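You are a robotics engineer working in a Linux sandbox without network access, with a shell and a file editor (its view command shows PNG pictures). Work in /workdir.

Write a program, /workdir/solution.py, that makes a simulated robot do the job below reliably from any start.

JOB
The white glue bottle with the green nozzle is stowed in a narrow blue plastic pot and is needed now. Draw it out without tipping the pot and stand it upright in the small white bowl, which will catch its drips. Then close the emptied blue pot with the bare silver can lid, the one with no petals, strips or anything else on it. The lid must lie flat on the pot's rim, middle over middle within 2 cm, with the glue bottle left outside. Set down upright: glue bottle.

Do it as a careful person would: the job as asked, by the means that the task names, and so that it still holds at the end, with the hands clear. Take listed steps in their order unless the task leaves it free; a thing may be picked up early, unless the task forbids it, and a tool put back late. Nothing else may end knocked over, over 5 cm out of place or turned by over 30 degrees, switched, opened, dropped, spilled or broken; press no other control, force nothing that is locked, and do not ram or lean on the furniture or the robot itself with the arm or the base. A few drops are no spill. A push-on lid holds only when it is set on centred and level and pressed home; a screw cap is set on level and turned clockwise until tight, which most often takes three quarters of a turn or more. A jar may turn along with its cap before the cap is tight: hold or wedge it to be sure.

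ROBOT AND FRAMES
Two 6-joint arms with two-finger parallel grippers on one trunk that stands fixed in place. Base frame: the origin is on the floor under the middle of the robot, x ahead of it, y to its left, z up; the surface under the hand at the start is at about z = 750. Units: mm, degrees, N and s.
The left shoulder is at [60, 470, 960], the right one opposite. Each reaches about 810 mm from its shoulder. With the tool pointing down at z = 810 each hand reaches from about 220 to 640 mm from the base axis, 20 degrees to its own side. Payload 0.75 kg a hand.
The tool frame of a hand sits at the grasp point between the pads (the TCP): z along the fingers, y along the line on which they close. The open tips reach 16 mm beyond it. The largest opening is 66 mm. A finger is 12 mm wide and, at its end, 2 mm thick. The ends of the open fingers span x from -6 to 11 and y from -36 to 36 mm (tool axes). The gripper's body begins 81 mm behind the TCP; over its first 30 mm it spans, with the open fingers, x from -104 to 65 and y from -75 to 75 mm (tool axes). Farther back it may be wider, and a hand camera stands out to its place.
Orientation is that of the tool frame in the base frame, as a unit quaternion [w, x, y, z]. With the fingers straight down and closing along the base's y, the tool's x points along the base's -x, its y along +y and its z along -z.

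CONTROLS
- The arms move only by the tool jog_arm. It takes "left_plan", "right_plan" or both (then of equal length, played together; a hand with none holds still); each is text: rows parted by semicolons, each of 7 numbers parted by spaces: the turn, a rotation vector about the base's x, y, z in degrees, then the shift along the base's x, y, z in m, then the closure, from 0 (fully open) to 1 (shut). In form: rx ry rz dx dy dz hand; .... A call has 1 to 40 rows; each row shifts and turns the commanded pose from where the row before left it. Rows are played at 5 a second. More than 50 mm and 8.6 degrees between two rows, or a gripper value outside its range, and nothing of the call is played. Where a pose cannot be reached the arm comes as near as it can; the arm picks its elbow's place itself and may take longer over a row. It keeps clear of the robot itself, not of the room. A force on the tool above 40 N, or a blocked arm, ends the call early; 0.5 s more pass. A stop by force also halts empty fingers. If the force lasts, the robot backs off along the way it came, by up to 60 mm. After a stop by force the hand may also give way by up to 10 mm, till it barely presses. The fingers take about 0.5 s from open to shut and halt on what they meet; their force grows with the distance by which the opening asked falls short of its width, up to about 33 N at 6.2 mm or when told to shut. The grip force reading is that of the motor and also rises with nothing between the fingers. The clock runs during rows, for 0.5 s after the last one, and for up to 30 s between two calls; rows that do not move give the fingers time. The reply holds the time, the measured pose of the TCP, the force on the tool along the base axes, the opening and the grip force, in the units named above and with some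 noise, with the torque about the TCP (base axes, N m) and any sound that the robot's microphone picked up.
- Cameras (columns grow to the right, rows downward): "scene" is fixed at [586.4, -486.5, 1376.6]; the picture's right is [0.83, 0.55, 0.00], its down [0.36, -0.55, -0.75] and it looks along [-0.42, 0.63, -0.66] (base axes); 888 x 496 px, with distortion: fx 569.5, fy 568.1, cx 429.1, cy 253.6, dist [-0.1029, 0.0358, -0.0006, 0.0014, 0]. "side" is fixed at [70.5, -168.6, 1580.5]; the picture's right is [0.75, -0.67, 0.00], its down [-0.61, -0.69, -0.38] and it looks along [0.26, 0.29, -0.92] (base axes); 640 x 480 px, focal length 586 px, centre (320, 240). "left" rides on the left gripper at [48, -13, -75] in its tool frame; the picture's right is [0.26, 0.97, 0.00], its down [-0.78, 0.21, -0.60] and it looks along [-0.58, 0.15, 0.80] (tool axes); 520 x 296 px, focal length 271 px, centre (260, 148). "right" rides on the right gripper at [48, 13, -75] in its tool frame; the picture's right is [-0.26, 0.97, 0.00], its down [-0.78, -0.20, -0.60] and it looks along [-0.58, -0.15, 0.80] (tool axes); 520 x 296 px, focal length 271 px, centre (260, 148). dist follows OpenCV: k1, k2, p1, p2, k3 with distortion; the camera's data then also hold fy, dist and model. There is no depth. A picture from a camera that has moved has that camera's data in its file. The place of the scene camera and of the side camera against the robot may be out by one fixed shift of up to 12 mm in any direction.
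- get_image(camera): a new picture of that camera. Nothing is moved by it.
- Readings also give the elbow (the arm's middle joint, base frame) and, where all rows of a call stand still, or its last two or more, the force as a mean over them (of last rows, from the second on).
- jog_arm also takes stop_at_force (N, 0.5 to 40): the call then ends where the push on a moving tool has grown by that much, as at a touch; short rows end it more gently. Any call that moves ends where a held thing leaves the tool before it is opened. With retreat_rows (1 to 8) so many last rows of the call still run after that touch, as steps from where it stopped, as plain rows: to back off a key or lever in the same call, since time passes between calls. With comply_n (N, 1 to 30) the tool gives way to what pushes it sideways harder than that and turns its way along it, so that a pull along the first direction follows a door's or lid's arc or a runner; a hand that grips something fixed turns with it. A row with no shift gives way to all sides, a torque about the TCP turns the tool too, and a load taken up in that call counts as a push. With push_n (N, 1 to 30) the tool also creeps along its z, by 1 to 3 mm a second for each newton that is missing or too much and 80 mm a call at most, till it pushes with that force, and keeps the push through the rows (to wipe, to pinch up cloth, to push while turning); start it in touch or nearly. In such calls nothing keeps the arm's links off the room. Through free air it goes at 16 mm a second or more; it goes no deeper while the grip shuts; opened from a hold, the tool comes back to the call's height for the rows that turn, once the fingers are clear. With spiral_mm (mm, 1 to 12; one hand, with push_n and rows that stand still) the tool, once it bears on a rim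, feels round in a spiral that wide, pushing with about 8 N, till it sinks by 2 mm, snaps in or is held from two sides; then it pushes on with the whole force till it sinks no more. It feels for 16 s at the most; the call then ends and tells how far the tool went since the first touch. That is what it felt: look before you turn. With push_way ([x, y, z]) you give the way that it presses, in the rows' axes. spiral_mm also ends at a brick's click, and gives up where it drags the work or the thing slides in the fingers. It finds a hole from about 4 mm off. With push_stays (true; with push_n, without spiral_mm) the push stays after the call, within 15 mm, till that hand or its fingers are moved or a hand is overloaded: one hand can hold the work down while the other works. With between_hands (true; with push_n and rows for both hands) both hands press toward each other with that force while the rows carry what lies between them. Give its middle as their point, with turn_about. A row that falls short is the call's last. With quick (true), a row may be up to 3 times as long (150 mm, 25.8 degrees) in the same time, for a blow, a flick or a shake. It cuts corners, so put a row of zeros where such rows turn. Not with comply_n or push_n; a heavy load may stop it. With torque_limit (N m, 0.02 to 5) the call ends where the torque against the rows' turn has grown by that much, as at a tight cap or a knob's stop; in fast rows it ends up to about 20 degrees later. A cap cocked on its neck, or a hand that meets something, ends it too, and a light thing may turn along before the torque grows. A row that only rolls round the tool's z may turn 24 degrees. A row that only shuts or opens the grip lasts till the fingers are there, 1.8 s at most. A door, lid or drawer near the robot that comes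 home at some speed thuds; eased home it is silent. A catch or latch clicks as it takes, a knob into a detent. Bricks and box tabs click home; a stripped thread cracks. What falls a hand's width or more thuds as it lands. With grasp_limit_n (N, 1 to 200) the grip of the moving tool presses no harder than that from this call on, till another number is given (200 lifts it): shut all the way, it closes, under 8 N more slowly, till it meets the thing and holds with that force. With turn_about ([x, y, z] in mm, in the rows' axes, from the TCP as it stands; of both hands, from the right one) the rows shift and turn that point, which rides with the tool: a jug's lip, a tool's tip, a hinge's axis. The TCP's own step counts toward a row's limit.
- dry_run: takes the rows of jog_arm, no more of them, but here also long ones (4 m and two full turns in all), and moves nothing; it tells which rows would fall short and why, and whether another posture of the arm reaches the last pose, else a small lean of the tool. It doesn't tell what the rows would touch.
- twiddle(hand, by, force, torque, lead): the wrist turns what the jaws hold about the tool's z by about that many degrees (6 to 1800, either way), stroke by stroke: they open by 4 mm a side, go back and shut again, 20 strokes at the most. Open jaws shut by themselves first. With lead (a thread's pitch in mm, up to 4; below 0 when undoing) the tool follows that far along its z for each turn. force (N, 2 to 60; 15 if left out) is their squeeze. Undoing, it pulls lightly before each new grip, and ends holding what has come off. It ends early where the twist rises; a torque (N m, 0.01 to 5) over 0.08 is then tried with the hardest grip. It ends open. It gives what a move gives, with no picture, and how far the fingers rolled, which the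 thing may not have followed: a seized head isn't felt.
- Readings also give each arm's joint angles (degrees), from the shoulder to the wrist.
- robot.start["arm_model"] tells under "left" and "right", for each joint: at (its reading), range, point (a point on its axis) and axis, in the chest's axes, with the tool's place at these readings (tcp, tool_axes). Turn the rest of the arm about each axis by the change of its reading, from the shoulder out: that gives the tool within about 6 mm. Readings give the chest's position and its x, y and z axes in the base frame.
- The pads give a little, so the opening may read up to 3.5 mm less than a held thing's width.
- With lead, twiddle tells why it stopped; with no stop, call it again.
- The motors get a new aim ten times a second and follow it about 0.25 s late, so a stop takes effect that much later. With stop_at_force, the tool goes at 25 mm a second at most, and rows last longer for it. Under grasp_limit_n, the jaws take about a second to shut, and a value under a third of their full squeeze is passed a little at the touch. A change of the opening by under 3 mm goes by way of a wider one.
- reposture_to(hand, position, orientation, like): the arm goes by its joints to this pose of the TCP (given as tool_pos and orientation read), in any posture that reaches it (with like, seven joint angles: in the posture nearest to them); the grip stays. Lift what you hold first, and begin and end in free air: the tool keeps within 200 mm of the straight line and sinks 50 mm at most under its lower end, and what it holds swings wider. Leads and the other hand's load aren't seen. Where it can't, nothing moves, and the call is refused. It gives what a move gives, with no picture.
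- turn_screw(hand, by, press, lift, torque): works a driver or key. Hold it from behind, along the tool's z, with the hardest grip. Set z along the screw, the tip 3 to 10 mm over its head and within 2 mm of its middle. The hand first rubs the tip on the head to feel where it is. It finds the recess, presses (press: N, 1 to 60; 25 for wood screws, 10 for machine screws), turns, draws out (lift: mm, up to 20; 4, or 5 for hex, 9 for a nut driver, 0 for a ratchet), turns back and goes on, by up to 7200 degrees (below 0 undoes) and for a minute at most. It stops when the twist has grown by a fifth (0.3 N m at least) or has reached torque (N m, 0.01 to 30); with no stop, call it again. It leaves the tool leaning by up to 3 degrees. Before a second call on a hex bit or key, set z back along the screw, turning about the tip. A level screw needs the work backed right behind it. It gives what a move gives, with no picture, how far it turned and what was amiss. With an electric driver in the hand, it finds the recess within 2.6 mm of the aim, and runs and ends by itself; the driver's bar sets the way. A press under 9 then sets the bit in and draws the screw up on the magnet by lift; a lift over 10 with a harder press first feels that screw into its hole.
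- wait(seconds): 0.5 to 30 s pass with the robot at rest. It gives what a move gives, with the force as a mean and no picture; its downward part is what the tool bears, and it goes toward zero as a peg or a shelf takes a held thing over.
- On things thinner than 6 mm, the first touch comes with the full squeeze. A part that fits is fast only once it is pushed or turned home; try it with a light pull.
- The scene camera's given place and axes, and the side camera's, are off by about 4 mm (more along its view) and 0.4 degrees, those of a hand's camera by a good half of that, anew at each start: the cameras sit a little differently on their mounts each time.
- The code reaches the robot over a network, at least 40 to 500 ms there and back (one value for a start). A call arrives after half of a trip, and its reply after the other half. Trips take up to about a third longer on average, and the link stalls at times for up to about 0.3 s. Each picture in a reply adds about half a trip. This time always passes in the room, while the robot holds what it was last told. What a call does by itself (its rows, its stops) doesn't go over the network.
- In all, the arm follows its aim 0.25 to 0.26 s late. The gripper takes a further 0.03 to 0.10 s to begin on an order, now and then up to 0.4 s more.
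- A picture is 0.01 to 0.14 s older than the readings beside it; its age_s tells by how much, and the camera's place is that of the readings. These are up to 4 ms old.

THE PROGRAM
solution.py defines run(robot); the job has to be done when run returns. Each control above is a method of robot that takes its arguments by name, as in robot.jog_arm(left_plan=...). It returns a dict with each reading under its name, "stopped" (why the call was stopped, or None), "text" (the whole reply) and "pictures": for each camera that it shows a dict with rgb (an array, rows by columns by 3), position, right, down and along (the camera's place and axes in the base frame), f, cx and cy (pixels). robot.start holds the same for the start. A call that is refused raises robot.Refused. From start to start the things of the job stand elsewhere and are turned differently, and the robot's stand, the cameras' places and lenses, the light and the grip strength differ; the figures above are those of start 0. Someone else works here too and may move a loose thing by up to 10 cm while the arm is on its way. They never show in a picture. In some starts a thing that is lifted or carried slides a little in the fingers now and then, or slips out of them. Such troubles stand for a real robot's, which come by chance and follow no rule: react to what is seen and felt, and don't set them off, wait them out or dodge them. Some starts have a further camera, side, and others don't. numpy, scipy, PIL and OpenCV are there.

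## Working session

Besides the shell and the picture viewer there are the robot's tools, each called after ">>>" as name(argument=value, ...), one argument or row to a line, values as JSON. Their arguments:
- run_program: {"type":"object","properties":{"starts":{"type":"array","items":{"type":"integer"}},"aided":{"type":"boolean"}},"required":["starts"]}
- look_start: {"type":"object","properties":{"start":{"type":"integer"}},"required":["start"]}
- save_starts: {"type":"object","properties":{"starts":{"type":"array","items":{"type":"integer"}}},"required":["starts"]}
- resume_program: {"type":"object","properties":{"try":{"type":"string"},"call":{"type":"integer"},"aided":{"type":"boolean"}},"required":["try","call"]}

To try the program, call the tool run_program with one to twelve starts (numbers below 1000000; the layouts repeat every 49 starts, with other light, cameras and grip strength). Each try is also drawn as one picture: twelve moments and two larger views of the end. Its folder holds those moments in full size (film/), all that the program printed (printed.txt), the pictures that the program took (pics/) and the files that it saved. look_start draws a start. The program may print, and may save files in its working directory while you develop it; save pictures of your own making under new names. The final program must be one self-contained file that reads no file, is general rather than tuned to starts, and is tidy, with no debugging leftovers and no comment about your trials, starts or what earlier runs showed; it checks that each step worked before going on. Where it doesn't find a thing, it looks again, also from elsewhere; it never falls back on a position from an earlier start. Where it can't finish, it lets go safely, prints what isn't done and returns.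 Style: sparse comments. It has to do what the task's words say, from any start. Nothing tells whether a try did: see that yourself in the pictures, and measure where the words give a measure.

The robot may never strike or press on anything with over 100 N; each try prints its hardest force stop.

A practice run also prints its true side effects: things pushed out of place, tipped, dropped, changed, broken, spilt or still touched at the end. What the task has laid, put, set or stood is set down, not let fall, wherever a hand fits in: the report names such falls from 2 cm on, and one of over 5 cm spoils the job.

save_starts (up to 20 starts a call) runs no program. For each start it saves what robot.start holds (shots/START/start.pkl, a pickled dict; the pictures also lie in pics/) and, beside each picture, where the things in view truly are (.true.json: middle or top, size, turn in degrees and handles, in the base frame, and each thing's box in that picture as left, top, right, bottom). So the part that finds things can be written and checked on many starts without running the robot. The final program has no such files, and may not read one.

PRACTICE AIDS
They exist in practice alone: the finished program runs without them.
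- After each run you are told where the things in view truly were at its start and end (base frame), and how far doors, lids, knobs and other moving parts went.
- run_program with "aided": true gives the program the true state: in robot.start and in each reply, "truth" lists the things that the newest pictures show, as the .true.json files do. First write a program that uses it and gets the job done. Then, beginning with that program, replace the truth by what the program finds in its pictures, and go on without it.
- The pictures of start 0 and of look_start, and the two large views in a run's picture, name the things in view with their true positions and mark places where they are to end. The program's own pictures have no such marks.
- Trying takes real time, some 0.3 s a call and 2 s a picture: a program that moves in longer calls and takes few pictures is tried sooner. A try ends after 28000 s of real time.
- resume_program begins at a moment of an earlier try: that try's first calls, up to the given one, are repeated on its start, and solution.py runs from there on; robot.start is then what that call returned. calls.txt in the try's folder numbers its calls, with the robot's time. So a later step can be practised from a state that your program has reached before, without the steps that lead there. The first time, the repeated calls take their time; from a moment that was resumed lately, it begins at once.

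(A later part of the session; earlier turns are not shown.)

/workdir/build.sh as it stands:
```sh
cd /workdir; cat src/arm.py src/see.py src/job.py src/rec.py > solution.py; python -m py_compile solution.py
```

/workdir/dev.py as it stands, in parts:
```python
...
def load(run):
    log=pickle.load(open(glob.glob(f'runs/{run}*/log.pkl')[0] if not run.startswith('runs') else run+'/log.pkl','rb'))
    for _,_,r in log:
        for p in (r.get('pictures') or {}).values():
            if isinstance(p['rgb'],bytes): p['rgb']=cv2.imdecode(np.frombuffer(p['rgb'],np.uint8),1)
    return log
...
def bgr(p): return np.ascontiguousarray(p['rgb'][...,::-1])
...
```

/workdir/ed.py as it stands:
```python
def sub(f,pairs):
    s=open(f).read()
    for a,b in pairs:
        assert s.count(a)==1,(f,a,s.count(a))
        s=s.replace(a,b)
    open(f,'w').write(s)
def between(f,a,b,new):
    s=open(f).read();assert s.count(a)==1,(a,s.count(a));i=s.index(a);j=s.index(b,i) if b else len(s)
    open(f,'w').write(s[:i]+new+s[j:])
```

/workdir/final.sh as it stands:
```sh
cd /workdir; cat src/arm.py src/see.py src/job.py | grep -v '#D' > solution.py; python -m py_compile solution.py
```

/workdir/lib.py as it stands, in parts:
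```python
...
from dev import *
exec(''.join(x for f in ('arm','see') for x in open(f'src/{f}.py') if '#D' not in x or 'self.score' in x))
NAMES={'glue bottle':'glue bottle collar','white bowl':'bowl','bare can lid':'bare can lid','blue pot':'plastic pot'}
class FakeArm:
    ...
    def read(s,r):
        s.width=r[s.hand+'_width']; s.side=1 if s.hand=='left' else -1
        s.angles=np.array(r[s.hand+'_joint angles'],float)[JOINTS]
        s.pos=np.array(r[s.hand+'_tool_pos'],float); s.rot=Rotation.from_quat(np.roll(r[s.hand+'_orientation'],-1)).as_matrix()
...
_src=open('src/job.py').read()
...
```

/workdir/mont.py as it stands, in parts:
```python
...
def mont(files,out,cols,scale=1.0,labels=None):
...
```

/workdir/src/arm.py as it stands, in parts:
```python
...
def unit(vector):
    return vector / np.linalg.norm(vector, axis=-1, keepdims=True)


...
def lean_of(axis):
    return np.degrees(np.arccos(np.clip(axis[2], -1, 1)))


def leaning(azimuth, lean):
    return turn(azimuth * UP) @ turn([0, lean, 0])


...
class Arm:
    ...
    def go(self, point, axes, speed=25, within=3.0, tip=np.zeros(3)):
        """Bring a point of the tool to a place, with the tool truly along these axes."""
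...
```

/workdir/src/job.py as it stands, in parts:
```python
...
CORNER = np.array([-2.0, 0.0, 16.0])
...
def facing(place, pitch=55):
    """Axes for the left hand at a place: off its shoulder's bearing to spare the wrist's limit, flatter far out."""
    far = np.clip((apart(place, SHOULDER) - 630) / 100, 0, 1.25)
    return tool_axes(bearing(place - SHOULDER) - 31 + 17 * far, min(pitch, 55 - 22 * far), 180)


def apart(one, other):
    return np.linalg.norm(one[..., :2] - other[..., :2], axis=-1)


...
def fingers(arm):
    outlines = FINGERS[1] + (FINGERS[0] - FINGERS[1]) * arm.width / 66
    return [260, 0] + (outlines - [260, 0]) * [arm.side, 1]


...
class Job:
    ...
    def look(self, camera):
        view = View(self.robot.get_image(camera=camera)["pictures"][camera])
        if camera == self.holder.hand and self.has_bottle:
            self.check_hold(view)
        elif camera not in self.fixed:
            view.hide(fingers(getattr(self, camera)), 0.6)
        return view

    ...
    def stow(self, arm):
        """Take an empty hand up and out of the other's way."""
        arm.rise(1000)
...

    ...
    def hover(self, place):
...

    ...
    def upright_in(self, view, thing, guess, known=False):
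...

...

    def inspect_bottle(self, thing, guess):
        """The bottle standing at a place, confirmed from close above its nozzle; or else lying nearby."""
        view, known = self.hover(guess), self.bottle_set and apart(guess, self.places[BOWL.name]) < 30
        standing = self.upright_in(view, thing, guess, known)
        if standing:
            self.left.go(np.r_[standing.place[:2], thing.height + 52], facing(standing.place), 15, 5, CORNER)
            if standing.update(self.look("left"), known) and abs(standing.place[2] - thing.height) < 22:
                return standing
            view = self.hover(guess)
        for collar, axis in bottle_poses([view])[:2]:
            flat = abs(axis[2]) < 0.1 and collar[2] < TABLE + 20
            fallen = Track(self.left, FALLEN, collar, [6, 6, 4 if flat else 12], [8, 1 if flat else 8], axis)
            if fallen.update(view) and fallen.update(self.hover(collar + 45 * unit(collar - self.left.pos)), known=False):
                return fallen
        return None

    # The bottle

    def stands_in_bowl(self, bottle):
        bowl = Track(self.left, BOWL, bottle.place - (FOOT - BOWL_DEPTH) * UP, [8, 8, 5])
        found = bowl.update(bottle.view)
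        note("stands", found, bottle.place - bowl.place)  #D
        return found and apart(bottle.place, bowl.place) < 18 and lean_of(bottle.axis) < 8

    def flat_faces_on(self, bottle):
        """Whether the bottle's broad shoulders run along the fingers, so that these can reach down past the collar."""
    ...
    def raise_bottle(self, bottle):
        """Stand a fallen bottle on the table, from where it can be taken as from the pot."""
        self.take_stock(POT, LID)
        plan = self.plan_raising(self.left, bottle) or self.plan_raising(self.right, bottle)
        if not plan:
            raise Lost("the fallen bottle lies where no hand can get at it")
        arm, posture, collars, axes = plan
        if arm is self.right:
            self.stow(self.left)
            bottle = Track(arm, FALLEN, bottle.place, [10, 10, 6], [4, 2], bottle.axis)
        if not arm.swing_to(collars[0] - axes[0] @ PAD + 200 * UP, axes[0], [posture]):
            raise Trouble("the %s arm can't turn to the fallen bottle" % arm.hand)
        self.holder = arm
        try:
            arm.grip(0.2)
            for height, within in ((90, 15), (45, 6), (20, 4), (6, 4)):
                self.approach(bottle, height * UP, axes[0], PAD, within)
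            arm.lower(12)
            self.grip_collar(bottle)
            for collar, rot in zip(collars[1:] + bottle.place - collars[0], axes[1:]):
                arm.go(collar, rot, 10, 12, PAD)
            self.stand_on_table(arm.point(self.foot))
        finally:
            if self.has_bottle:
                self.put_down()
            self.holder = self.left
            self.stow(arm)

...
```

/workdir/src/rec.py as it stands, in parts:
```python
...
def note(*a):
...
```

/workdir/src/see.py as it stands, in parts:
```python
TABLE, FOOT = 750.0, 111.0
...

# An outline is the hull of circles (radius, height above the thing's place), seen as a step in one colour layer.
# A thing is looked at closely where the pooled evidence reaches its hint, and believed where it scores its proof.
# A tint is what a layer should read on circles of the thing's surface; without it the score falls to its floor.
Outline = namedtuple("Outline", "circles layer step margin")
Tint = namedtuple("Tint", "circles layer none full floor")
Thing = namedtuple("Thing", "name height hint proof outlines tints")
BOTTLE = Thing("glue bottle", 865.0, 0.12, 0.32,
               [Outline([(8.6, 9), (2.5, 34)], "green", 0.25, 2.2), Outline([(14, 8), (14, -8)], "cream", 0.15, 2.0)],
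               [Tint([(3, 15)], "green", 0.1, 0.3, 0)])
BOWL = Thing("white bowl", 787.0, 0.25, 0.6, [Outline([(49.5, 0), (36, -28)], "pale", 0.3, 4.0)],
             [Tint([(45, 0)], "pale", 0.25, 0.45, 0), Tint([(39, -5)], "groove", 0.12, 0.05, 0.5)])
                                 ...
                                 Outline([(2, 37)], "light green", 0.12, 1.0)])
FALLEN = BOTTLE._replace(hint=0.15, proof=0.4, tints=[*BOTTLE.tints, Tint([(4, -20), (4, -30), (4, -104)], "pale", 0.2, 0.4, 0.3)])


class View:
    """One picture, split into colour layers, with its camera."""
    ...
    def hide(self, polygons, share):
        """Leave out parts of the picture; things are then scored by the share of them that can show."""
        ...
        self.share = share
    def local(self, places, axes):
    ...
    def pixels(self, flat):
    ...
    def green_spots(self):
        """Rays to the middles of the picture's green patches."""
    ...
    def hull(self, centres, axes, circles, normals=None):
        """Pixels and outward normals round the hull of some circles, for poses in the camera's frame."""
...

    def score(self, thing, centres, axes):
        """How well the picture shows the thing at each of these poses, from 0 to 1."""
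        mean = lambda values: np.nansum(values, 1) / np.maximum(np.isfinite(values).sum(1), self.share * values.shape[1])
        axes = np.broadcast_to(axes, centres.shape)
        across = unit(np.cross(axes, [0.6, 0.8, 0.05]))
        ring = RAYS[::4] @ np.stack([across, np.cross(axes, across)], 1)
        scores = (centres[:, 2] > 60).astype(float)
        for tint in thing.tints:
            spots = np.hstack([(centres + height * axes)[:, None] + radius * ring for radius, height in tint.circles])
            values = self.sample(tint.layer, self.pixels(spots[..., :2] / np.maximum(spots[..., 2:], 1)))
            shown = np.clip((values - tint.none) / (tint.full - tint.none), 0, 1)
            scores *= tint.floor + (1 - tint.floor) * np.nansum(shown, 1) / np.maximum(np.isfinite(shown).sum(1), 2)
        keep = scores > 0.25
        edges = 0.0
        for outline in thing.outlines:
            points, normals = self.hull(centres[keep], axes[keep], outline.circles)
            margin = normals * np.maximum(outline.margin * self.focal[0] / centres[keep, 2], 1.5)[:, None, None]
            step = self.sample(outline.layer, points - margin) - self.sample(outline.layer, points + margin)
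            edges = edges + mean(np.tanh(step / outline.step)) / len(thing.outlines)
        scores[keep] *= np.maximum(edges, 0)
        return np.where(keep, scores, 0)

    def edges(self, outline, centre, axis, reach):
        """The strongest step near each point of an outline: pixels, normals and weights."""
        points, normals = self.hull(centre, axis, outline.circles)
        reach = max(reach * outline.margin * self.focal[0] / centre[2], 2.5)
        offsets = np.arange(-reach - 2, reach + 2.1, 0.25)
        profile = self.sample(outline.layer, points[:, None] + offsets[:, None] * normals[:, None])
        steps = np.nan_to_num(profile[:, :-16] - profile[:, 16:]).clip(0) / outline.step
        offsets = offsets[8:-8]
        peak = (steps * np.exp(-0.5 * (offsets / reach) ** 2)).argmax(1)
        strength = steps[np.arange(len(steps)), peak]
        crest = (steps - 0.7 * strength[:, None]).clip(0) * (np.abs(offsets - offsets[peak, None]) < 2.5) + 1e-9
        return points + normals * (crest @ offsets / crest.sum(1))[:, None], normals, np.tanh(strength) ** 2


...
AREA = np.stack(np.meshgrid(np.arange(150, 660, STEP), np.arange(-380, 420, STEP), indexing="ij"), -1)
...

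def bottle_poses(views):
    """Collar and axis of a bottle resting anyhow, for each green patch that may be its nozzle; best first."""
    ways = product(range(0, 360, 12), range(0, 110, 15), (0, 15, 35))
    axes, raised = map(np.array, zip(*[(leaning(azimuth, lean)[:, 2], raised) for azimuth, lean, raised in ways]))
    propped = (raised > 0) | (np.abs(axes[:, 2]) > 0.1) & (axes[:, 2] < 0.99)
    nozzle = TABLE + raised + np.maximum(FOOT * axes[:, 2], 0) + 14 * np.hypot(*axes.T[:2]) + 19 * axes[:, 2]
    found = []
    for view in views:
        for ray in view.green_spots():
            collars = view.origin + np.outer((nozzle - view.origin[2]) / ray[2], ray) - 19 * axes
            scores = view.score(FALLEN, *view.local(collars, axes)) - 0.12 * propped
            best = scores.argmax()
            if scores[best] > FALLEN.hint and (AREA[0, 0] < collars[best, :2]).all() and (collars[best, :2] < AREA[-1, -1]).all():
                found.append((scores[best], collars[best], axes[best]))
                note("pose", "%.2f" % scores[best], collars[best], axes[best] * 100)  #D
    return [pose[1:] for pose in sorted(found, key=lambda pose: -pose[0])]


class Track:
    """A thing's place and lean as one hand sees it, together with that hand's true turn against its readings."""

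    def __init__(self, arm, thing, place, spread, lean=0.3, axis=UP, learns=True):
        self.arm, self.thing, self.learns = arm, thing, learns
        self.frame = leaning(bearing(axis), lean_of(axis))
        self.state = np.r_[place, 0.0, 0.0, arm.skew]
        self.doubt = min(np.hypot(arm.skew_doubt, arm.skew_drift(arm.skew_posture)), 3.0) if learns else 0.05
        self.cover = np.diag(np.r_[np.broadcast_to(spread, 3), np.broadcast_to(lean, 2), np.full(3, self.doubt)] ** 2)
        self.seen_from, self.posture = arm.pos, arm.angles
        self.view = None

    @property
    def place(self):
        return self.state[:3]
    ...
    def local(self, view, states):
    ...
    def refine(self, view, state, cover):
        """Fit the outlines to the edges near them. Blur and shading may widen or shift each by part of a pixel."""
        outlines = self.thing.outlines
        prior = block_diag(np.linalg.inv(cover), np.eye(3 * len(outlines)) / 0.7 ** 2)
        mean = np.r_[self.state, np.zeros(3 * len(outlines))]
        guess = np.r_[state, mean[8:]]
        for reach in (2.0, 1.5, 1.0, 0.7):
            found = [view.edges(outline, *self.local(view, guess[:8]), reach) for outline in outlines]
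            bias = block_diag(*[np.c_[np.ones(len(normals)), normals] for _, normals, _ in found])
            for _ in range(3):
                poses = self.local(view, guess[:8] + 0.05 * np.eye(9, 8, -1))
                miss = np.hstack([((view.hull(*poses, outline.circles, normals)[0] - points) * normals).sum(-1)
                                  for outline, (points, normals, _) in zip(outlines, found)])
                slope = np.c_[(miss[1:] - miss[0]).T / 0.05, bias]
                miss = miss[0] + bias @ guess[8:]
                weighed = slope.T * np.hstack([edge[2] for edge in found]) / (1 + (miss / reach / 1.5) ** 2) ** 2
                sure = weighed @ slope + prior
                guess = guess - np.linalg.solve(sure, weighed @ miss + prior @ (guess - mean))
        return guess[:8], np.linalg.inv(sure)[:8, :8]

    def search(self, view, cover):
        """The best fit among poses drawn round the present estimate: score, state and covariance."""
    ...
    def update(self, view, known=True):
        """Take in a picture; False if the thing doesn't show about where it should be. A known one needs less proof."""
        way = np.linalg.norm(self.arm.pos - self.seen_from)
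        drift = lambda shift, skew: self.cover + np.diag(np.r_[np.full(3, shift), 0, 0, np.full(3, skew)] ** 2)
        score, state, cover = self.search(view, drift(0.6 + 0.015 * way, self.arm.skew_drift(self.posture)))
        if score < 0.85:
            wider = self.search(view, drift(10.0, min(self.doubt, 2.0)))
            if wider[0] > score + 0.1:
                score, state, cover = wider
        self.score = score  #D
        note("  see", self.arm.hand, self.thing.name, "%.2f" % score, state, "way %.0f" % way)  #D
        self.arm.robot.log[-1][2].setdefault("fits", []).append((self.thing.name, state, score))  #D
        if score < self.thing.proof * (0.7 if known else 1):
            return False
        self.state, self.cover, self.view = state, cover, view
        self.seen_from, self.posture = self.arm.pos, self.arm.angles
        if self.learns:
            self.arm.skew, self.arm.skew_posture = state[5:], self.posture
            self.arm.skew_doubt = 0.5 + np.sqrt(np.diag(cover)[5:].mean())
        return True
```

```bash
cd /workdir; cp src/see.py see_v2.bak; cp src/job.py job_v3.bak; python - <<'EOF'
from ed import *
sub('src/see.py',[
('''# An outline is the hull of circles (radius, height above the thing's place), seen as a step in one colour layer.
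''','''# An outline is the hull of circles (radius, height above the thing's place), seen as a step in one colour layer;
# of a thing that is seen sideways, the flanks and ends of the cone between two circles are taken instead.
'''),
('Outline = namedtuple("Outline", "circles layer step margin")','Outline = namedtuple("Outline", "circles layer step margin sideways", defaults=[False])'),
('''FALLEN = BOTTLE._replace(hint=0.15, proof=0.4, tints=[*BOTTLE.tints, Tint([(4, -20), (4, -30), (4, -104)], "pale", 0.2, 0.4, 0.3)])
''','''FALLEN = Thing(BOTTLE.name, BOTTLE.height, 0.15, 0.4,
               [Outline([(9.5, 9), (2.5, 36)], "green", 0.25, 2.2, True), Outline([(14, -8.5), (13.5, 8)], "cream", 0.15, 2.0, True)],
               [*BOTTLE.tints, Tint([(4, -20), (4, -30), (4, -104)], "pale", 0.2, 0.4, 0.3)])
'''),
('''    def score(self, thing, centres, axes):''','''    def flanks(self, centres, axes, circles):
        """Pixels and outward normals along both sides of a cone and across the near side of its ends."""
        across = unit(np.cross(axes, centres))
        frame = np.stack([across, np.cross(axes, across), axes], -2)
        marks = np.array([(side * radius, 0, height, side, 0, 0) for radius, height in np.linspace(*circles, 9)[1:-1] for side in (-1, 1)]
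                         + [(part * radius, 0.9 * radius, height, 0, 0, end)
                            for (radius, height), end in zip(circles, (-1, 1)) for part in (-0.4, 0, 0.4)])
        spots = centres[..., None, :] + marks[:, :3] @ frame
        points, beyond = (self.pixels(at[..., :2] / at[..., 2:]) for at in (spots, spots + marks[:, 3:] @ frame))
        return points, unit(beyond - points + 1e-9)

    def trace(self, outline, centres, axes, normals=None):
        return self.flanks(centres, axes, outline.circles) if outline.sideways else self.hull(centres, axes, outline.circles, normals)

    def score(self, thing, centres, axes):'''),
('self.hull(centres[keep], axes[keep], outline.circles)','self.trace(outline, centres[keep], axes[keep])'),
('self.hull(centre, axis, outline.circles)','self.trace(outline, centre, axis)'),
('view.hull(*poses, outline.circles, normals)[0]','view.trace(outline, *poses, normals)[0]'),
])
EOF
cat > t_lie.py <<'EOF'
from lib import *
import sys,pickle
lie,stand=pickle.load(open('lie.pkl','rb'))
L=[r for r in lie if r['cam']=='left'];rng=np.random.default_rng(0)
by={}
for r in L: by.setdefault(r['run'],[]).append(r)
ims=[];labs=[]
for run,rs in by.items():
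    for r in rs:
        arm=FakeArm('left');arm.read(r['rd']);r['d']=np.linalg.norm(arm.pos-r['c'])
    rs=sorted([r for r in rs if r['d']<260],key=lambda r:r['d'])
    if not rs: continue
    for r in ([rs[0],rs[len(rs)//2]] if rs[0]['d']<100 else [rs[len(rs)//2]]):
        arm=FakeArm('left');arm.read(r['rd']);p=r['p'];v=View(p);v.hide(fingers(arm),0.6)
        tr=Track(arm,FALLEN,r['c'],[3,3,3],[2,2],r['ax']);sc,st,cv=tr.search(v,tr.cover);c,a=tr.local(v,st);print(run,r['i'],'%.0f %.2f'%(r['d'],sc),st-np.r_[r['c'],0,0,0,0,0])
        k=4;im=cv2.resize(bgr(p),None,fx=k,fy=k,interpolation=cv2.INTER_CUBIC)
        for o in tr.thing.outlines:
            P=v.trace(o,c,a)[0]
            for q in P: cv2.circle(im,tuple(np.round((q+.5)*k-.5).astype(int)),3,(0,0,255),-1)
        m=np.clip((P.mean(0)*k).astype(int),0,[520*k,296*k]);w=int(k*271*45/c[2])
        im=cv2.copyMakeBorder(im,w,w,w,w,0)[m[1]:m[1]+2*w,m[0]:m[0]+2*w];ims.append(cv2.resize(im,(300,300)));labs.append('%s %d %.2f'%(run,r['i'],sc))
mont(ims,'v/a.png',5,1,labs)
EOF
python t_lie.py
```

```text
012_start3 135 237 0.33 [ 0.1  0.2  0.4 -0.   0.3 -0.4 -0.5  0.1]
012_start4 88 228 0.76 [-0.1  0.3  0.7  0.5 -0.1  0.6 -0.2 -0.9]
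015_start3 115 253 0.46 [ 0.1 -0.1  0.6 -0.1  0.4 -0.3 -0.6 -0.2]
017_start24 84 222 0.76 [-0.3 -0.3  1.  -0.  -0.3  0.9 -2.1  0.7]
022_start28 149 223 0.61 [ 0.4  0.2  0.9  0.4 -0.4 -0.1  0.9 -1.2]
022_start29 54 10 0.80 [ 2.1  0.1  0.4  0.6  0.4  0.2 -0.9 -1.1]
022_start29 233 221 0.75 [ 0.5 -0.2  0.4  0.1  0.1 -1.4 -1.1 -1.3]
023_start32 128 222 0.80 [ 1.3 -0.6  0.6  0.4  0.3 -2.3 -2.9 -3.3]
023_start33 111 21 0.88 [-4.4 -1.2  1.4 -0.5 -0.6 -1.1  2.4  0.9]
023_start33 201 221 0.46 [-0.2 -0.6  1.  -0.8 -0.3 -0.1 -2.3  2.1]
025_start44 36 237 0.84 [-0.   1.   0.2 -0.  -0.4 -0.1  2.3 -0.9]
025_start47 65 29 0.89 [ -6.  -10.2   3.7   1.3   0.3   1.4   3.3  -2.6]
025_start47 59 105 0.61 [-1.5 -3.2  1.5  1.3  0.1  1.8  5.4 -2. ]
032_start1006 36 17 0.00 [-1.   2.   3.8 -0.1  0.3 -0.1 -1.8 -0.3]
032_start1006 127 220 0.75 [-0.  -0.1  1.4  0.4 -0.4 -0.1 -0.5 -1.1]
```

View /workdir/v/a.png

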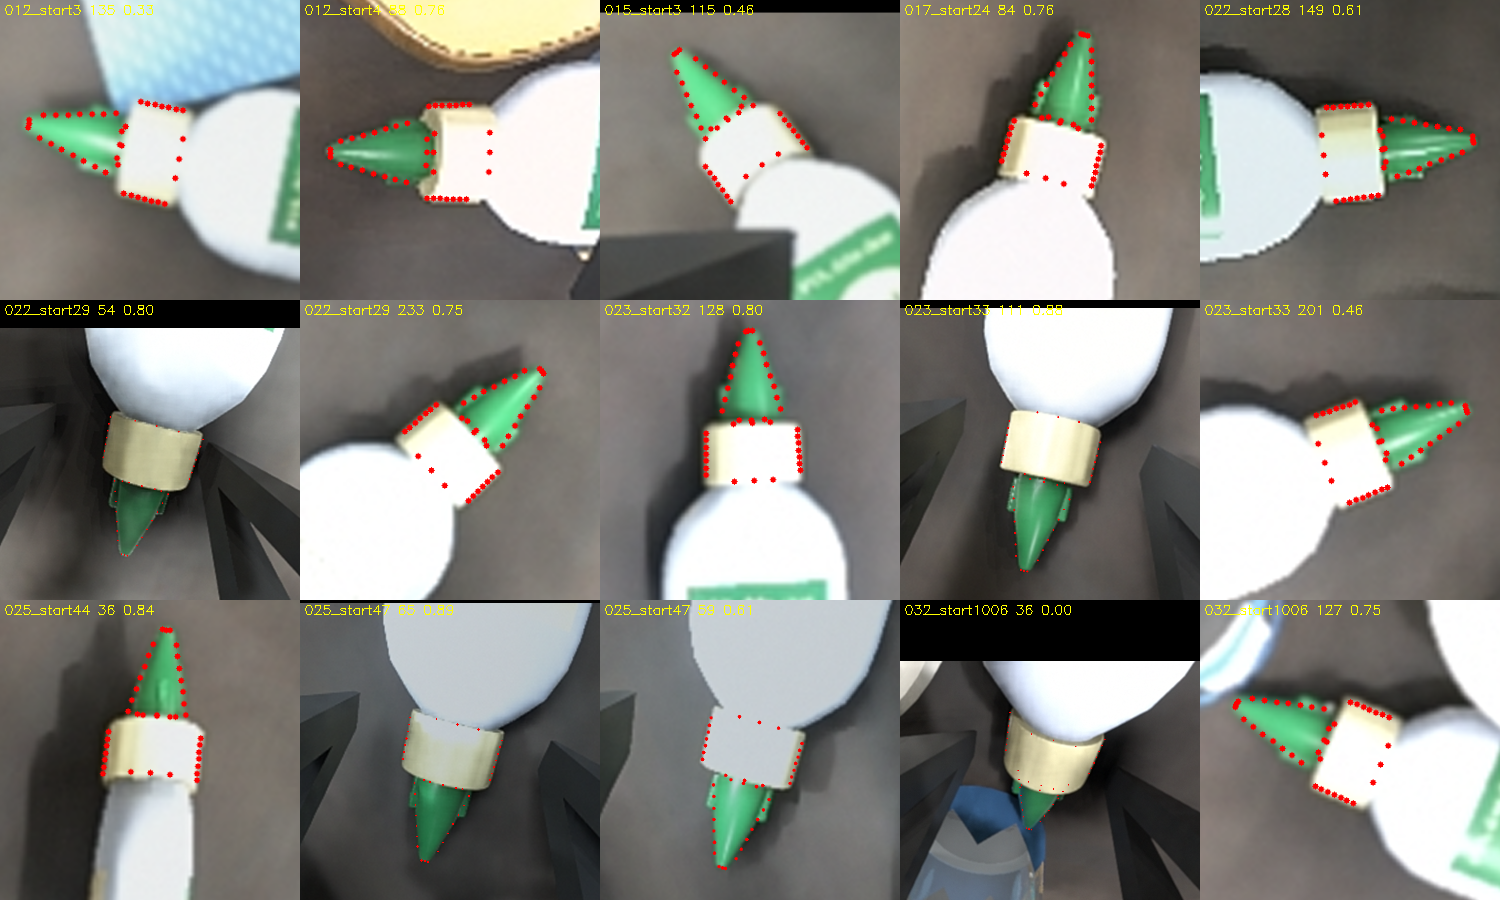

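```bash
cd /workdir; cat > t_lie2.py <<'EOF'
from lib import *
import sys,pickle
lie,stand=pickle.load(open('lie.pkl','rb'))
for r in lie:
  if (r['run'],r['i']) in [('012_start3',135),('015_start3',115),('023_start33',201),('022_start28',149),('025_start47',59),('032_start1006',36),('032_start1006',30),('032_start1006',28)]:
        arm=FakeArm('left');arm.read(r['rd']);p=r['p'];v=View(p);v.hide(fingers(arm),0.6)
        F=FALLEN._replace(tints=[])
        tr=Track(arm,F,r['c'],[3,3,3],[2,2],r['ax']);sc,st,cv=tr.search(v,tr.cover);c,a=tr.local(v,st[None])
        print(r['run'],r['i'],c[0],'outl',*['%.2f'%v.score(F._replace(outlines=[o]),c,a)[0] for o in [*F.outlines,F.outlines[1]._replace(layer='pale',step=0.2)]],'tints',*['%.2f'%(v.score(F._replace(tints=[t]),c,a)[0]/sc) for t in [*FALLEN.tints,Tint([(2, 22)], "green", 0.1, 0.25, 0)]],st-np.r_[r['c'],0,0,0,0,0])
EOF
python t_lie2.py
```

```text
012_start3 135 [-52.8 -79.5 309. ] outl 0.71 0.82 0.83 tints 0.43 1.00 0.92 [ 0.1  0.2  0.3 -0.   0.3 -0.3 -0.5  0.1]
015_start3 115 [-107.8 -115.5  290.6] outl 0.68 0.74 0.82 tints 0.66 1.00 1.00 [ 0.1 -0.1  0.6 -0.1  0.4 -0.3 -0.6 -0.2]
022_start28 149 [-37.8  -3.1 309.5] outl 0.78 0.85 0.79 tints 0.75 1.00 0.87 [ 0.4  0.2  0.9  0.4 -0.4 -0.1  0.9 -1.2]
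023_start33 201 [-29.7  -8.8 308.1] outl 0.66 0.80 0.78 tints 0.63 1.00 1.00 [-0.2 -0.6  1.  -0.8 -0.3 -0.1 -2.3  2.1]
025_start47 59 [-14.  -37.3 184.7] outl 0.83 0.75 0.81 tints 0.77 1.00 1.00 [-1.5 -3.2  1.5  1.3  0.1  1.8  5.4 -2. ]
032_start1006 28 [  0.2 -18.7  93.8] outl 0.72 0.99 0.82 tints 0.00 1.00 1.00 [-1.3  1.3  4.7 -0.   0.5 -0.  -2.1 -0.1]
032_start1006 30 [  1.2 -20.1  85.6] outl 0.71 0.99 0.81 tints 0.00 1.00 1.00 [-1.4  2.1  4.5 -0.   0.5 -0.1 -2.5 -0.4]
032_start1006 36 [  3.  -17.8  78.3] outl 0.69 0.99 0.78 tints 0.00 1.00 1.00 [-1.4  1.9  4.2 -0.1  0.3 -0.2 -2.  -0.2]
```

```bash
cd /workdir; python - <<'EOF'
from ed import *
sub('src/see.py',[('''               [*BOTTLE.tints, Tint([(4, -20), (4, -30), (4, -104)], "pale", 0.2, 0.4, 0.3)])''','''               [Tint([(2, 22)], "green", 0.1, 0.25, 0), Tint([(4, -20), (4, -30), (4, -104)], "pale", 0.2, 0.4, 0.3)])''')])
EOF
cat > t_lie3.py <<'EOF'
from lib import *
import sys,pickle
lie,stand=pickle.load(open('lie.pkl','rb'))
def prep(r):
    arm=FakeArm('left');arm.read(r['rd']);v=View(r['p']);v.hide(fingers(arm),0.6);return arm,v
def both(r):
    arm,v=prep(r);g=np.r_[r['c'][:2],865]
    st=Track(arm,BOTTLE,g+r['ax']*[18,18,0],[20,20,15],learns=True);st.update(v);arm.skew=np.zeros(3)
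    P=bottle_poses([v]);out='stand %.2f z%.0f |'%(st.score,st.place[2])
    for collar,axis in P[:1]:
        flat=abs(axis[2])<0.1 and collar[2]<TABLE+20
        f=Track(arm,FALLEN,collar,[6,6,4 if flat else 12],[8,1 if flat else 8],axis);f.update(v);arm.skew=np.zeros(3)
        out+=' pose %.2f z%.0f lean%.0f err %s ang %.0f'%(f.score,collar[2],lean_of(axis),f.place-r['c'],np.degrees(np.arccos(min(1,f.axis@r['ax']))))
    return out
if sys.argv[1]=='lie':
    seen={}
    for r in lie:
        if r['cam']!='left' or abs(r['rd']['left_tool_pos'][2]-985)>15 or apart(np.array(r['rd']['left_tool_pos']),r['c'])>90: continue
        k=(r['run'],*np.round(np.array(r['rd']['left_tool_pos'])/40),*r['c'])
        if k in seen: continue
        seen[k]=1;print(r['run'],r['i'],'z%d'%r['c'][2],both(r))
else:
    for r in stand[::3]: print(r['run'],r['i'],both(r))
EOF
(python t_lie3.py lie > /tmp/l.txt & python t_lie3.py st > /tmp/r.txt; wait); cat /tmp/l.txt; echo; cut -d' ' -f1-10 /tmp/r.txt
```

```text
022_start28 12 stand 0.60 z858 | pose 0.59 z799 lean90
022_start30 42 stand 0.55 z852 | pose 0.58 z861 lean0
022_start30 91 stand 0.46 z847 | pose 0.33 z764 lean90
022_start30 106 stand 0.47 z847 | pose 0.33 z764 lean90
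022_start30 153 stand 0.43 z849 | pose 0.31 z764 lean90
022_start30 200 stand 0.47 z844 | pose 0.32 z764 lean90
023_start29 37 stand 0.77 z857 | pose 0.67 z861 lean0
023_start31 38 stand 0.00 z865 | pose 0.30 z764 lean90
023_start31 137 stand 0.52 z849 | pose 0.40 z764 lean90
023_start33 28 stand 0.63 z863 | pose 0.60 z853 lean30
024_start33 12 stand 0.58 z863 | pose 0.57 z861 lean15
024_start34 12 stand 0.66 z859 | pose 0.56 z868 lean30
024_start35 13 stand 0.54 z857 | pose 0.59 z764 lean90
024_start35 155 stand 0.48 z849 | pose 0.37 z764 lean90
024_start36 108 stand 0.48 z849 | pose 0.34 z764 lean90
024_start37 119 stand 0.48 z854 | pose 0.34 z764 lean90
024_start38 112 stand 0.52 z856 | pose 0.39 z764 lean90
024_start39 110 stand 0.48 z848 | pose 0.34 z764 lean90
024_start40 118 stand 0.47 z849 | pose 0.43 z853 lean30
024_start41 100 stand 0.48 z852 | pose 0.35 z764 lean90
024_start42 116 stand 0.50 z860 | pose 0.38 z868 lean30
025_start43 73 stand 0.49 z847 | pose 0.34 z764 lean90
025_start45 14 stand 0.58 z858 | pose 0.61 z853 lean30
025_start45 82 stand 0.45 z844 | pose 0.37 z764 lean90
025_start46 37 stand 0.00 z865 | pose 0.24 z764 lean90
025_start46 135 stand 0.50 z853 | pose 0.33 z764 lean90
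025_start47 145 stand 0.56 z861 | pose 0.43 z853 lean30
027_start101 64 stand 0.75 z855 | pose 0.59 z764 lean90
027_start108 12 stand 0.65 z859 | pose 0.65 z853 lean30
027_start108 182 stand 0.49 z851 | pose 0.39 z853 lean30
028_start101 121 stand 0.48 z850 | pose 0.30 z764 lean90
028_start105 107 stand 0.53 z855 | pose 0.39 z764 lean90
028_start107 116 stand 0.55 z860 | pose 0.44 z853 lean30
028_start108 133 stand 0.49 z850 | pose 0.39 z853 lean30
028_start110 104 stand 0.72 z858 | pose 0.46 z764 lean90
028_start111 120 stand 0.41 z848 | pose 0.30 z764 lean90
028_start112 123 stand 0.46 z854 | pose 0.37 z853 lean30
028_start48 131 stand 0.44 z855 | pose 0.29 z764 lean90
029_start108 131 stand 0.47 z852 | pose 0.33 z764 lean90
029_start111 121 stand 0.50 z848 | pose 0.34 z764 lean90
029_start113 121 stand 0.66 z862 | pose 0.53 z876 lean15
029_start114 120 stand 0.48 z855 | pose 0.35 z764 lean90
029_start115 109 stand 0.78 z859 | pose 0.51 z853 lean30
029_start34 108 stand 0.50 z854 | pose 0.37 z764 lean90
031_start1006 122 stand 0.48 z851 | pose 0.35 z764 lean90
031_start1011 125 stand 0.51 z848 | pose 0.39 z764 lean90Traceback (most recent call last):
  File "/workdir/t_lie3.py", line 18, in <module>
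    if r['cam']!='left' or abs(r['rd']['left_tool_pos'][2]-985)>15 or apart(np.array(r['rd']['left_tool_pos']),r['c'])>90: continue
                                                                      ^^^^^
NameError: name 'apart' is not defined
```

```bash
cd /workdir; echo "exec(_src[_src.index('def apart'):_src.index('def hand_points')])" >> lib.py; python t_lie3.py lie
```

```text
012_start3 35 z764 stand 0.18 z865 | pose 0.72 z792 lean75 err [-2.5  2.4 22.2] ang 13
012_start3 54 z764 stand 0.16 z865 | pose 0.64 z807 lean75 err [-5.5  2.6 32.1] ang 13
012_start4 27 z777 stand 0.36 z845 | pose 0.64 z799 lean90 err [-2.5  0.5 20.2] ang 3
017_start24 68 z764 stand 0.28 z845 | pose 0.75 z764 lean90 err [-5.2 -9.2  1.7] ang 3
017_start24 84 z764 stand 0.28 z845 | pose 0.76 z764 lean90 err [-4.3 -8.8  1.6] ang 3
022_start28 46 z764 stand 0.27 z842 | pose 0.51 z764 lean90 err [3.2 4.3 1.5] ang 0
022_start29 40 z764 stand 0.27 z843 | pose 0.63 z764 lean90 err [8.5 3.9 1.3] ang 2
022_start29 85 z764 stand 0.24 z852 | pose 0.79 z764 lean90 err [9.  2.9 1.6] ang 1
022_start29 128 z764 stand 0.41 z853 | pose 0.80 z764 lean90 err [ 7.7 -1.4  0.7] ang 0
022_start29 130 z764 stand 0.29 z845 | pose 0.78 z764 lean90 err [ 8.3 -3.3  0.5] ang 0
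022_start29 143 z764 stand 0.27 z843 | pose 0.76 z764 lean90 err [ 8.5 -3.2  0.6] ang 0
023_start32 39 z764 stand 0.24 z843 | pose 0.80 z764 lean90 err [18.3 -8.8  1.3] ang 1
023_start33 82 z764 stand 0.26 z842 | pose 0.71 z764 lean90 err [ 0.1 -6.4  2.4] ang 4
023_start33 93 z764 stand 0.23 z845 | pose 0.72 z764 lean90 err [-3.2 -9.8  2.1] ang 3
023_start33 95 z764 stand 0.22 z865 | pose 0.72 z764 lean90 err [-3.6 -9.8  2. ] ang 3
023_start33 123 z764 stand 0.22 z865 | pose 0.72 z764 lean90 err [ -3.9 -10.1   2.2] ang 3
023_start33 125 z764 stand 0.25 z849 | pose 0.71 z764 lean90 err [ -4.7 -10.    2.2] ang 3
023_start33 156 z764 stand 0.25 z860 | pose 0.72 z764 lean90 err [ -4.9 -10.3   2. ] ang 4
023_start33 164 z764 stand 0.24 z848 | pose 0.72 z764 lean90 err [-5.2 -9.3  2. ] ang 4
023_start33 334 z764 stand 0.25 z844 | pose 0.73 z764 lean90 err [-4.9 -9.6  2. ] ang 4
025_start44 38 z777 stand 0.31 z841 | pose 0.91 z799 lean90 err [ 1.9  8.5 19. ] ang 5
025_start47 49 z764 stand 0.30 z844 | pose 0.82 z799 lean90 err [ 11.7 -10.4  30.4] ang 6
032_start1006 8 z764 stand 0.33 z836 | pose 0.76 z799 lean90 err [-0.1 -9.7 28.6] ang 2
032_start1006 13 z764 stand 0.30 z857 | pose 0.74 z764 lean90 err [ 2.7 -2.6  1.3] ang 0
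032_start1006 84 z764 stand 0.25 z860 | pose 0.61 z779 lean105 err [ 1.2 -7.8 18.8] ang 14
```

```bash
cd /workdir; python - <<'EOF'
from ed import *
between('src/see.py','def bottle_poses(views):','class Track:','''def bottle_poses(views):
    """Collar and axis of a bottle lying flat, and of one resting otherwise, for each patch that may be its nozzle; best first."""
    ways = product(range(0, 360, 12), range(0, 110, 15), (0, 25))
    axes, raised = map(np.array, zip(*[(leaning(azimuth, lean)[:, 2], raised) for azimuth, lean, raised in ways]))
    flat = (raised == 0) & (np.abs(axes[:, 2]) < 0.1)
    nozzle = TABLE + raised + np.maximum(FOOT * axes[:, 2], 0) + 16 * np.hypot(*axes.T[:2]) + 19 * axes[:, 2]
    found = []
    for view in views:
        for ray in view.green_spots():
            collars = view.origin + np.outer((nozzle - view.origin[2]) / ray[2], ray) - 19 * axes
            inside = ((AREA[0, 0] < collars[:, :2]) & (collars[:, :2] < AREA[-1, -1])).all(1)
            scores = view.score(FALLEN, *view.local(collars, axes)) * inside + 0.12 * flat
            for best in {(scores * flat).argmax(), scores.argmax()}:
                if scores[best] > FALLEN.hint:
                    found.append((scores[best], collars[best], axes[best]))
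                    note("pose", "%.2f" % scores[best], collars[best], axes[best] * 100)  #D
    return [pose[1:] for pose in sorted(found, key=lambda pose: -pose[0])]


''')
sub('src/see.py',[('FALLEN = Thing(BOTTLE.name, BOTTLE.height, 0.15, 0.4,','FALLEN = Thing(BOTTLE.name, BOTTLE.height, 0.27, 0.45,'),
('''        self.score = score  #D
''','''        self.score = score
'''),
('''        self.view = None

    @property
    def place''','''        self.view, self.score = None, 0.0

    @property
    def place''')])
between('src/job.py','    def inspect_bottle(self, thing, guess):','    # The bottle\n','''    def lying_in(self, view):
        """The best fit of a fallen bottle in a view, if there is one; flat on the table is the likeliest."""
        fits = []
        for collar, axis in bottle_poses([view])[:4]:
            flat = abs(axis[2]) < 0.1 and collar[2] < TABLE + 20
            fallen = Track(self.left, FALLEN, collar, [12, 12, 4 if flat else 10], [8, 1 if flat else 8], axis, learns=False)
            if lean_of(axis) > 35 and fallen.update(view, known=False):
                fits.append((fallen.score + 0.12 * flat, fallen))
        return max(fits, key=lambda fit: fit[0])[1] if fits else None

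    def inspect_bottle(self, thing, guess):
        """The bottle standing at a place, confirmed from close above its nozzle; or else lying nearby."""
        view, known = self.hover(guess), self.bottle_set and apart(guess, self.places[BOWL.name]) < 30
        fallen, standing = self.lying_in(view), self.upright_in(view, thing, guess, known)
        if standing and not (fallen and fallen.score > standing.score + 0.2):
            self.left.go(np.r_[standing.place[:2], thing.height + 52], facing(standing.place), 15, 5, CORNER)
            if standing.update(self.look("left"), known) and abs(standing.place[2] - thing.height) < 22:
                return standing
        if not fallen:
            return None
        view = self.hover(fallen.place)
        fallen = Track(self.left, FALLEN, fallen.place, [12, 12, 7], [4, 3], fallen.axis)
        return fallen if fallen.update(view, known=False) else None

''')
EOF
cat > t_lie3.py <<'EOF'
from lib import *
import sys,pickle,textwrap
exec(textwrap.dedent(_src[_src.index('    def lying_in'):_src.index('    def inspect_bottle')]) if 0 else '')
src=open('src/job.py').read();exec(textwrap.dedent(src[src.index('    def lying_in'):src.index('    def inspect_bottle')]))
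lie,stand=pickle.load(open('lie.pkl','rb'))
class J: pass
def both(r):
    arm=FakeArm('left');arm.read(r['rd']);v=View(r['p']);v.hide(fingers(arm),0.6);g=np.r_[r['c'][:2],865];J.left=arm
    f=lying_in(J,v)
    st=Track(arm,BOTTLE,g+r['ax']*[18,18,0],[20,20,15],learns=True);st.update(v)
    out='stand %.2f |'%(st.score)
    if f: out+=' lying %.2f err %s ang %.0f'%(f.score,f.place-r['c'],np.degrees(np.arccos(min(1,f.axis@r['ax']))))
    return out,st.score,f.score if f else 0
if sys.argv[1]=='lie':
    seen={}
    for r in lie:
        if r['cam']!='left' or abs(r['rd']['left_tool_pos'][2]-985)>15 or apart(np.array(r['rd']['left_tool_pos']),r['c'])>130: continue
        k=(r['run'],*np.round(np.array(r['rd']['left_tool_pos'])/70),*r['c'])
        if k in seen: continue
        seen[k]=1;print(r['run'],r['i'],'z%d'%r['c'][2],both(r)[0])
else:
    n=0
    for r in stand:
        o,s,f=both(r)
        if f: n+=1
        if f>s-0.05 and f: print(r['run'],r['i'],o)
    print(n,'lying fits in',len(stand))
EOF
sed -i '3d' t_lie3.py; sed -i "s/ if '#D' not in x or 'self.score' in x/ if '#D' not in x/" lib.py
(python t_lie3.py lie > /tmp/l.txt & python t_lie3.py st > /tmp/r.txt; wait); cat /tmp/l.txt; echo; cat /tmp/r.txt
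```

```text
012_start3 35 z764 stand 0.18 | lying 0.73 err [2.  0.8 2.9] ang 1
012_start4 27 z777 stand 0.36 | lying 0.51 err [ 2.4 -4.9 -8.7] ang 3
012_start4 34 z777 stand 0.37 | lying 0.67 err [-0.2 -4.  -8.9] ang 3
015_start3 115 z764 stand 0.28 | lying 0.72 err [ 2.9 -0.5  2.9] ang 3
017_start24 68 z764 stand 0.28 | lying 0.76 err [-5.5 -8.8  3.5] ang 3
022_start28 35 z764 stand 0.30 | lying 0.74 err [-3.4  8.8 22.3] ang 4
022_start28 46 z764 stand 0.27 | lying 0.52 err [3.8 3.5 3.4] ang 1
022_start28 48 z764 stand 0.28 | lying 0.66 err [3.8 4.1 3.4] ang 1
022_start29 40 z764 stand 0.27 | lying 0.64 err [8.5 3.9 3.1] ang 2
022_start29 85 z764 stand 0.24 | lying 0.80 err [9.1 2.3 3.4] ang 2
022_start29 128 z764 stand 0.41 | lying 0.80 err [8.6 0.5 2.4] ang 0
022_start29 130 z764 stand 0.29 | lying 0.79 err [ 8.7 -2.9  2.3] ang 0
022_start29 153 z764 stand 0.17 | lying 0.69 err [ 7.6 -9.3  2.1] ang 0
023_start32 37 z764 stand 0.30 | lying 0.78 err [13.3  0.8  2. ] ang 2
023_start32 39 z764 stand 0.24 | lying 0.81 err [18.3 -7.3  3. ] ang 1
023_start33 82 z764 stand 0.26 | lying 0.72 err [ 0.8 -5.8  4.4] ang 4
023_start33 93 z764 stand 0.23 | lying 0.73 err [-3.  -8.9  3.9] ang 3
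023_start33 118 z764 stand 0.21 | lying 0.79 err [-0.6 -3.8  3.2] ang 4
023_start33 123 z764 stand 0.22 | lying 0.73 err [-3.9 -9.2  4.1] ang 3
023_start33 151 z764 stand 0.29 | lying 0.78 err [-0.1 -5.5  2.5] ang 3
023_start33 156 z764 stand 0.25 | lying 0.72 err [ -4.2 -10.    3.9] ang 3
023_start33 191 z764 stand 0.24 | lying 0.73 err [-3.2 -9.1  4. ] ang 4
023_start33 279 z764 stand 0.24 | lying 0.74 err [-4.3 -8.9  3.9] ang 3
025_start44 36 z777 stand 0.23 | lying 0.82 err [-1.7  7.8 -9.6] ang 1
025_start44 38 z777 stand 0.31 | lying 0.85 err [ 1.3  8.3 -8.3] ang 1
025_start47 32 z764 stand 0.36 | lying 0.78 err [10.4 -2.8  2.6] ang 3
025_start47 49 z764 stand 0.30 | lying 0.76 err [ 12.4 -12.    4. ] ang 3
032_start1006 8 z764 stand 0.33 | lying 0.75 err [ 4.3 -3.4  3.2] ang 0
032_start1006 13 z764 stand 0.30 | lying 0.75 err [ 2.1 -1.3  3.1] ang 1

023_start31 12 stand 0.61 | lying 0.60 err [  0.3  29.  -97.9] ang 90
024_start35 13 stand 0.54 | lying 0.60 err [  3.4  21.5 -98.1] ang 90
024_start38 12 stand 0.58 | lying 0.54 err [ -0.2 -35.2 -99. ] ang 90
024_start39 12 stand 0.59 | lying 0.58 err [-14.7  20.8 -97.8] ang 90
024_start41 12 stand 0.54 | lying 0.53 err [  0.7  21.2 -98.2] ang 90
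025_start45 45 stand 0.58 | lying 0.53 err [ 18.3 -14.9 -94. ] ang 90
028_start101 12 stand 0.60 | lying 0.57 err [ -1.7  10.  -98.2] ang 90
028_start48 12 stand 0.51 | lying 0.53 err [-11.    9.4 -98.7] ang 90
031_start1011 12 stand 0.62 | lying 0.59 err [ -6.9  27.5 -98.8] ang 90
51 lying fits in 136
```

```bash
cd /workdir; python - <<'EOF'
from ed import *
between('src/job.py','    def inspect_bottle(self, thing, guess):','    # The bottle\n','''    def inspect_bottle(self, thing, guess):
        """The bottle standing at a place, confirmed from close above its nozzle; or else twice seen lying nearby."""
        known = self.bottle_set and apart(guess, self.places[BOWL.name]) < 30
        for _ in range(2):
            view = self.hover(guess)
            fallen, standing = self.lying_in(view), self.upright_in(view, thing, guess, known)
            if standing and not (fallen and fallen.score > standing.score + 0.15):
                self.left.go(np.r_[standing.place[:2], thing.height + 52], facing(standing.place), 15, 5, CORNER)
                return standing if standing.update(self.look("left"), known) and abs(standing.place[2] - thing.height) < 22 else None
            if not fallen:
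                return None
            guess = fallen.place + 19 * fallen.axis
        return fallen

''')
sub('src/job.py',[('''            self.stow(self.left)
            bottle = Track(arm, FALLEN, bottle.place, [10, 10, 6], [4, 2], bottle.axis)
''','''            self.stow(self.left)
        bottle = Track(arm, FALLEN, bottle.place, [10, 10, 7], [4, 2], bottle.axis)
''')])
EOF
sh build.sh
```

```text
(no output)
```

>>> resume_program(
  try="030_start1006",
  call=52,
  aided=true,
)

```text
start 1006: the program ran to its end; ended at 723 s after 274 calls; force stops 0; side effects: glue bottle tipped; glue bottle was dropped, not set down; picture: runs/033_start1006/film.png
truly, at the start (base frame, mm): glue bottle middle [470.0, 40.0, 812.0], turned -90.0 degrees; bead bowl top [362.0, -11.0, 757.0], turned -89.0 degrees; bare can lid middle [380.0, -160.0, 836.0], turned -90.0 degrees; plastic pot middle [470.0, 40.0, 796.0], turned -90.0 degrees; glue nozzle middle [470.0, 40.0, 883.0], turned to 180.0 degrees (shut 0.0, open 180.0); glue bottle collar middle [470.0, 40.0, 865.0], turned -90.0 degrees; bead jar middle [380.0, -160.0, 792.0], turned -90.0 degrees; bowl middle [362.0, -11.0, 769.0], turned -89.0 degrees; paper rose middle [601.0, 120.0, 802.0], turned -90.0 degrees; paper sheet middle [570.0, -270.0, 751.0]; hot glue stick middle [531.0, 388.0, 884.0], slid to 0.0 (shut 0.0, open 44.0); paper sheet middle [583.0, -99.0, 750.0]; paper scrap middle [624.0, 150.0, 790.0]; glue gun switch middle [571.0, 395.0, 907.0], slid to 0.0 (shut 0.0, open 12.0); can lid with two petals middle [659.0, -169.0, 791.0], turned -90.0 degrees; paper scrap middle [642.0, 125.0, 790.0]
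truly, at the end (base frame, mm): glue bottle middle [280.0, 94.0, 764.0], turned -59.0 degrees; bead bowl top [358.0, -14.0, 757.0], turned -88.0 degrees; bare can lid middle [380.0, -160.0, 836.0], turned -90.0 degrees; plastic pot middle [473.0, 37.0, 796.0], turned -95.0 degrees; hot glue stick middle [531.0, 388.0, 884.0], slid to 0.0 (shut 0.0, open 44.0); glue gun switch middle [571.0, 395.0, 907.0], slid to 0.0 (shut 0.0, open 12.0); glue gun middle [621.0, 404.0, 838.0], turned 10.0 degrees; water bowl middle [290.0, 560.0, 778.0], turned -90.0 degrees; bead jar middle [380.0, -160.0, 792.0], turned -90.0 degrees; glue gun trigger middle [616.0, 403.0, 849.0], slid to -0.0 (shut 0.0, open 10.0); sponge middle [475.0, 600.0, 766.0]; battery pack middle [600.0, 400.0, 761.0], turned 10.0 degrees; paper sheet middle [570.0, -270.0, 751.0]; glue bottle collar middle [235.0, 66.0, 764.0], turned -59.0 degrees; glue nozzle middle [219.0, 57.0, 764.0], turned to 179.8 degrees (shut 0.0, open 180.0); paper rose middle [601.0, 120.0, 802.0], turned -90.0 degrees
truly, parts that move: glue nozzle turns from 0 (shut) to 180 (open) degrees: 180 at the start, 179.8 to 180 on the way, 179.8 at the end; hot glue stick slides from 0 (shut) to 44 (open) mm: 0 at the start, 0 to 0 on the way, 0 at the end; glue gun switch slides from 0 (shut) to 12 (open) mm: 0 at the start, 0 to 0 on the way, 0 at the end; glue gun trigger slides from 0 (shut) to 10 (open) mm: -0 at the start, -0 to -0 on the way, -0 at the end
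Not done: standing the glue bottle in the bowl and closing the pot with the lid (the left hand can't get where it should).
```

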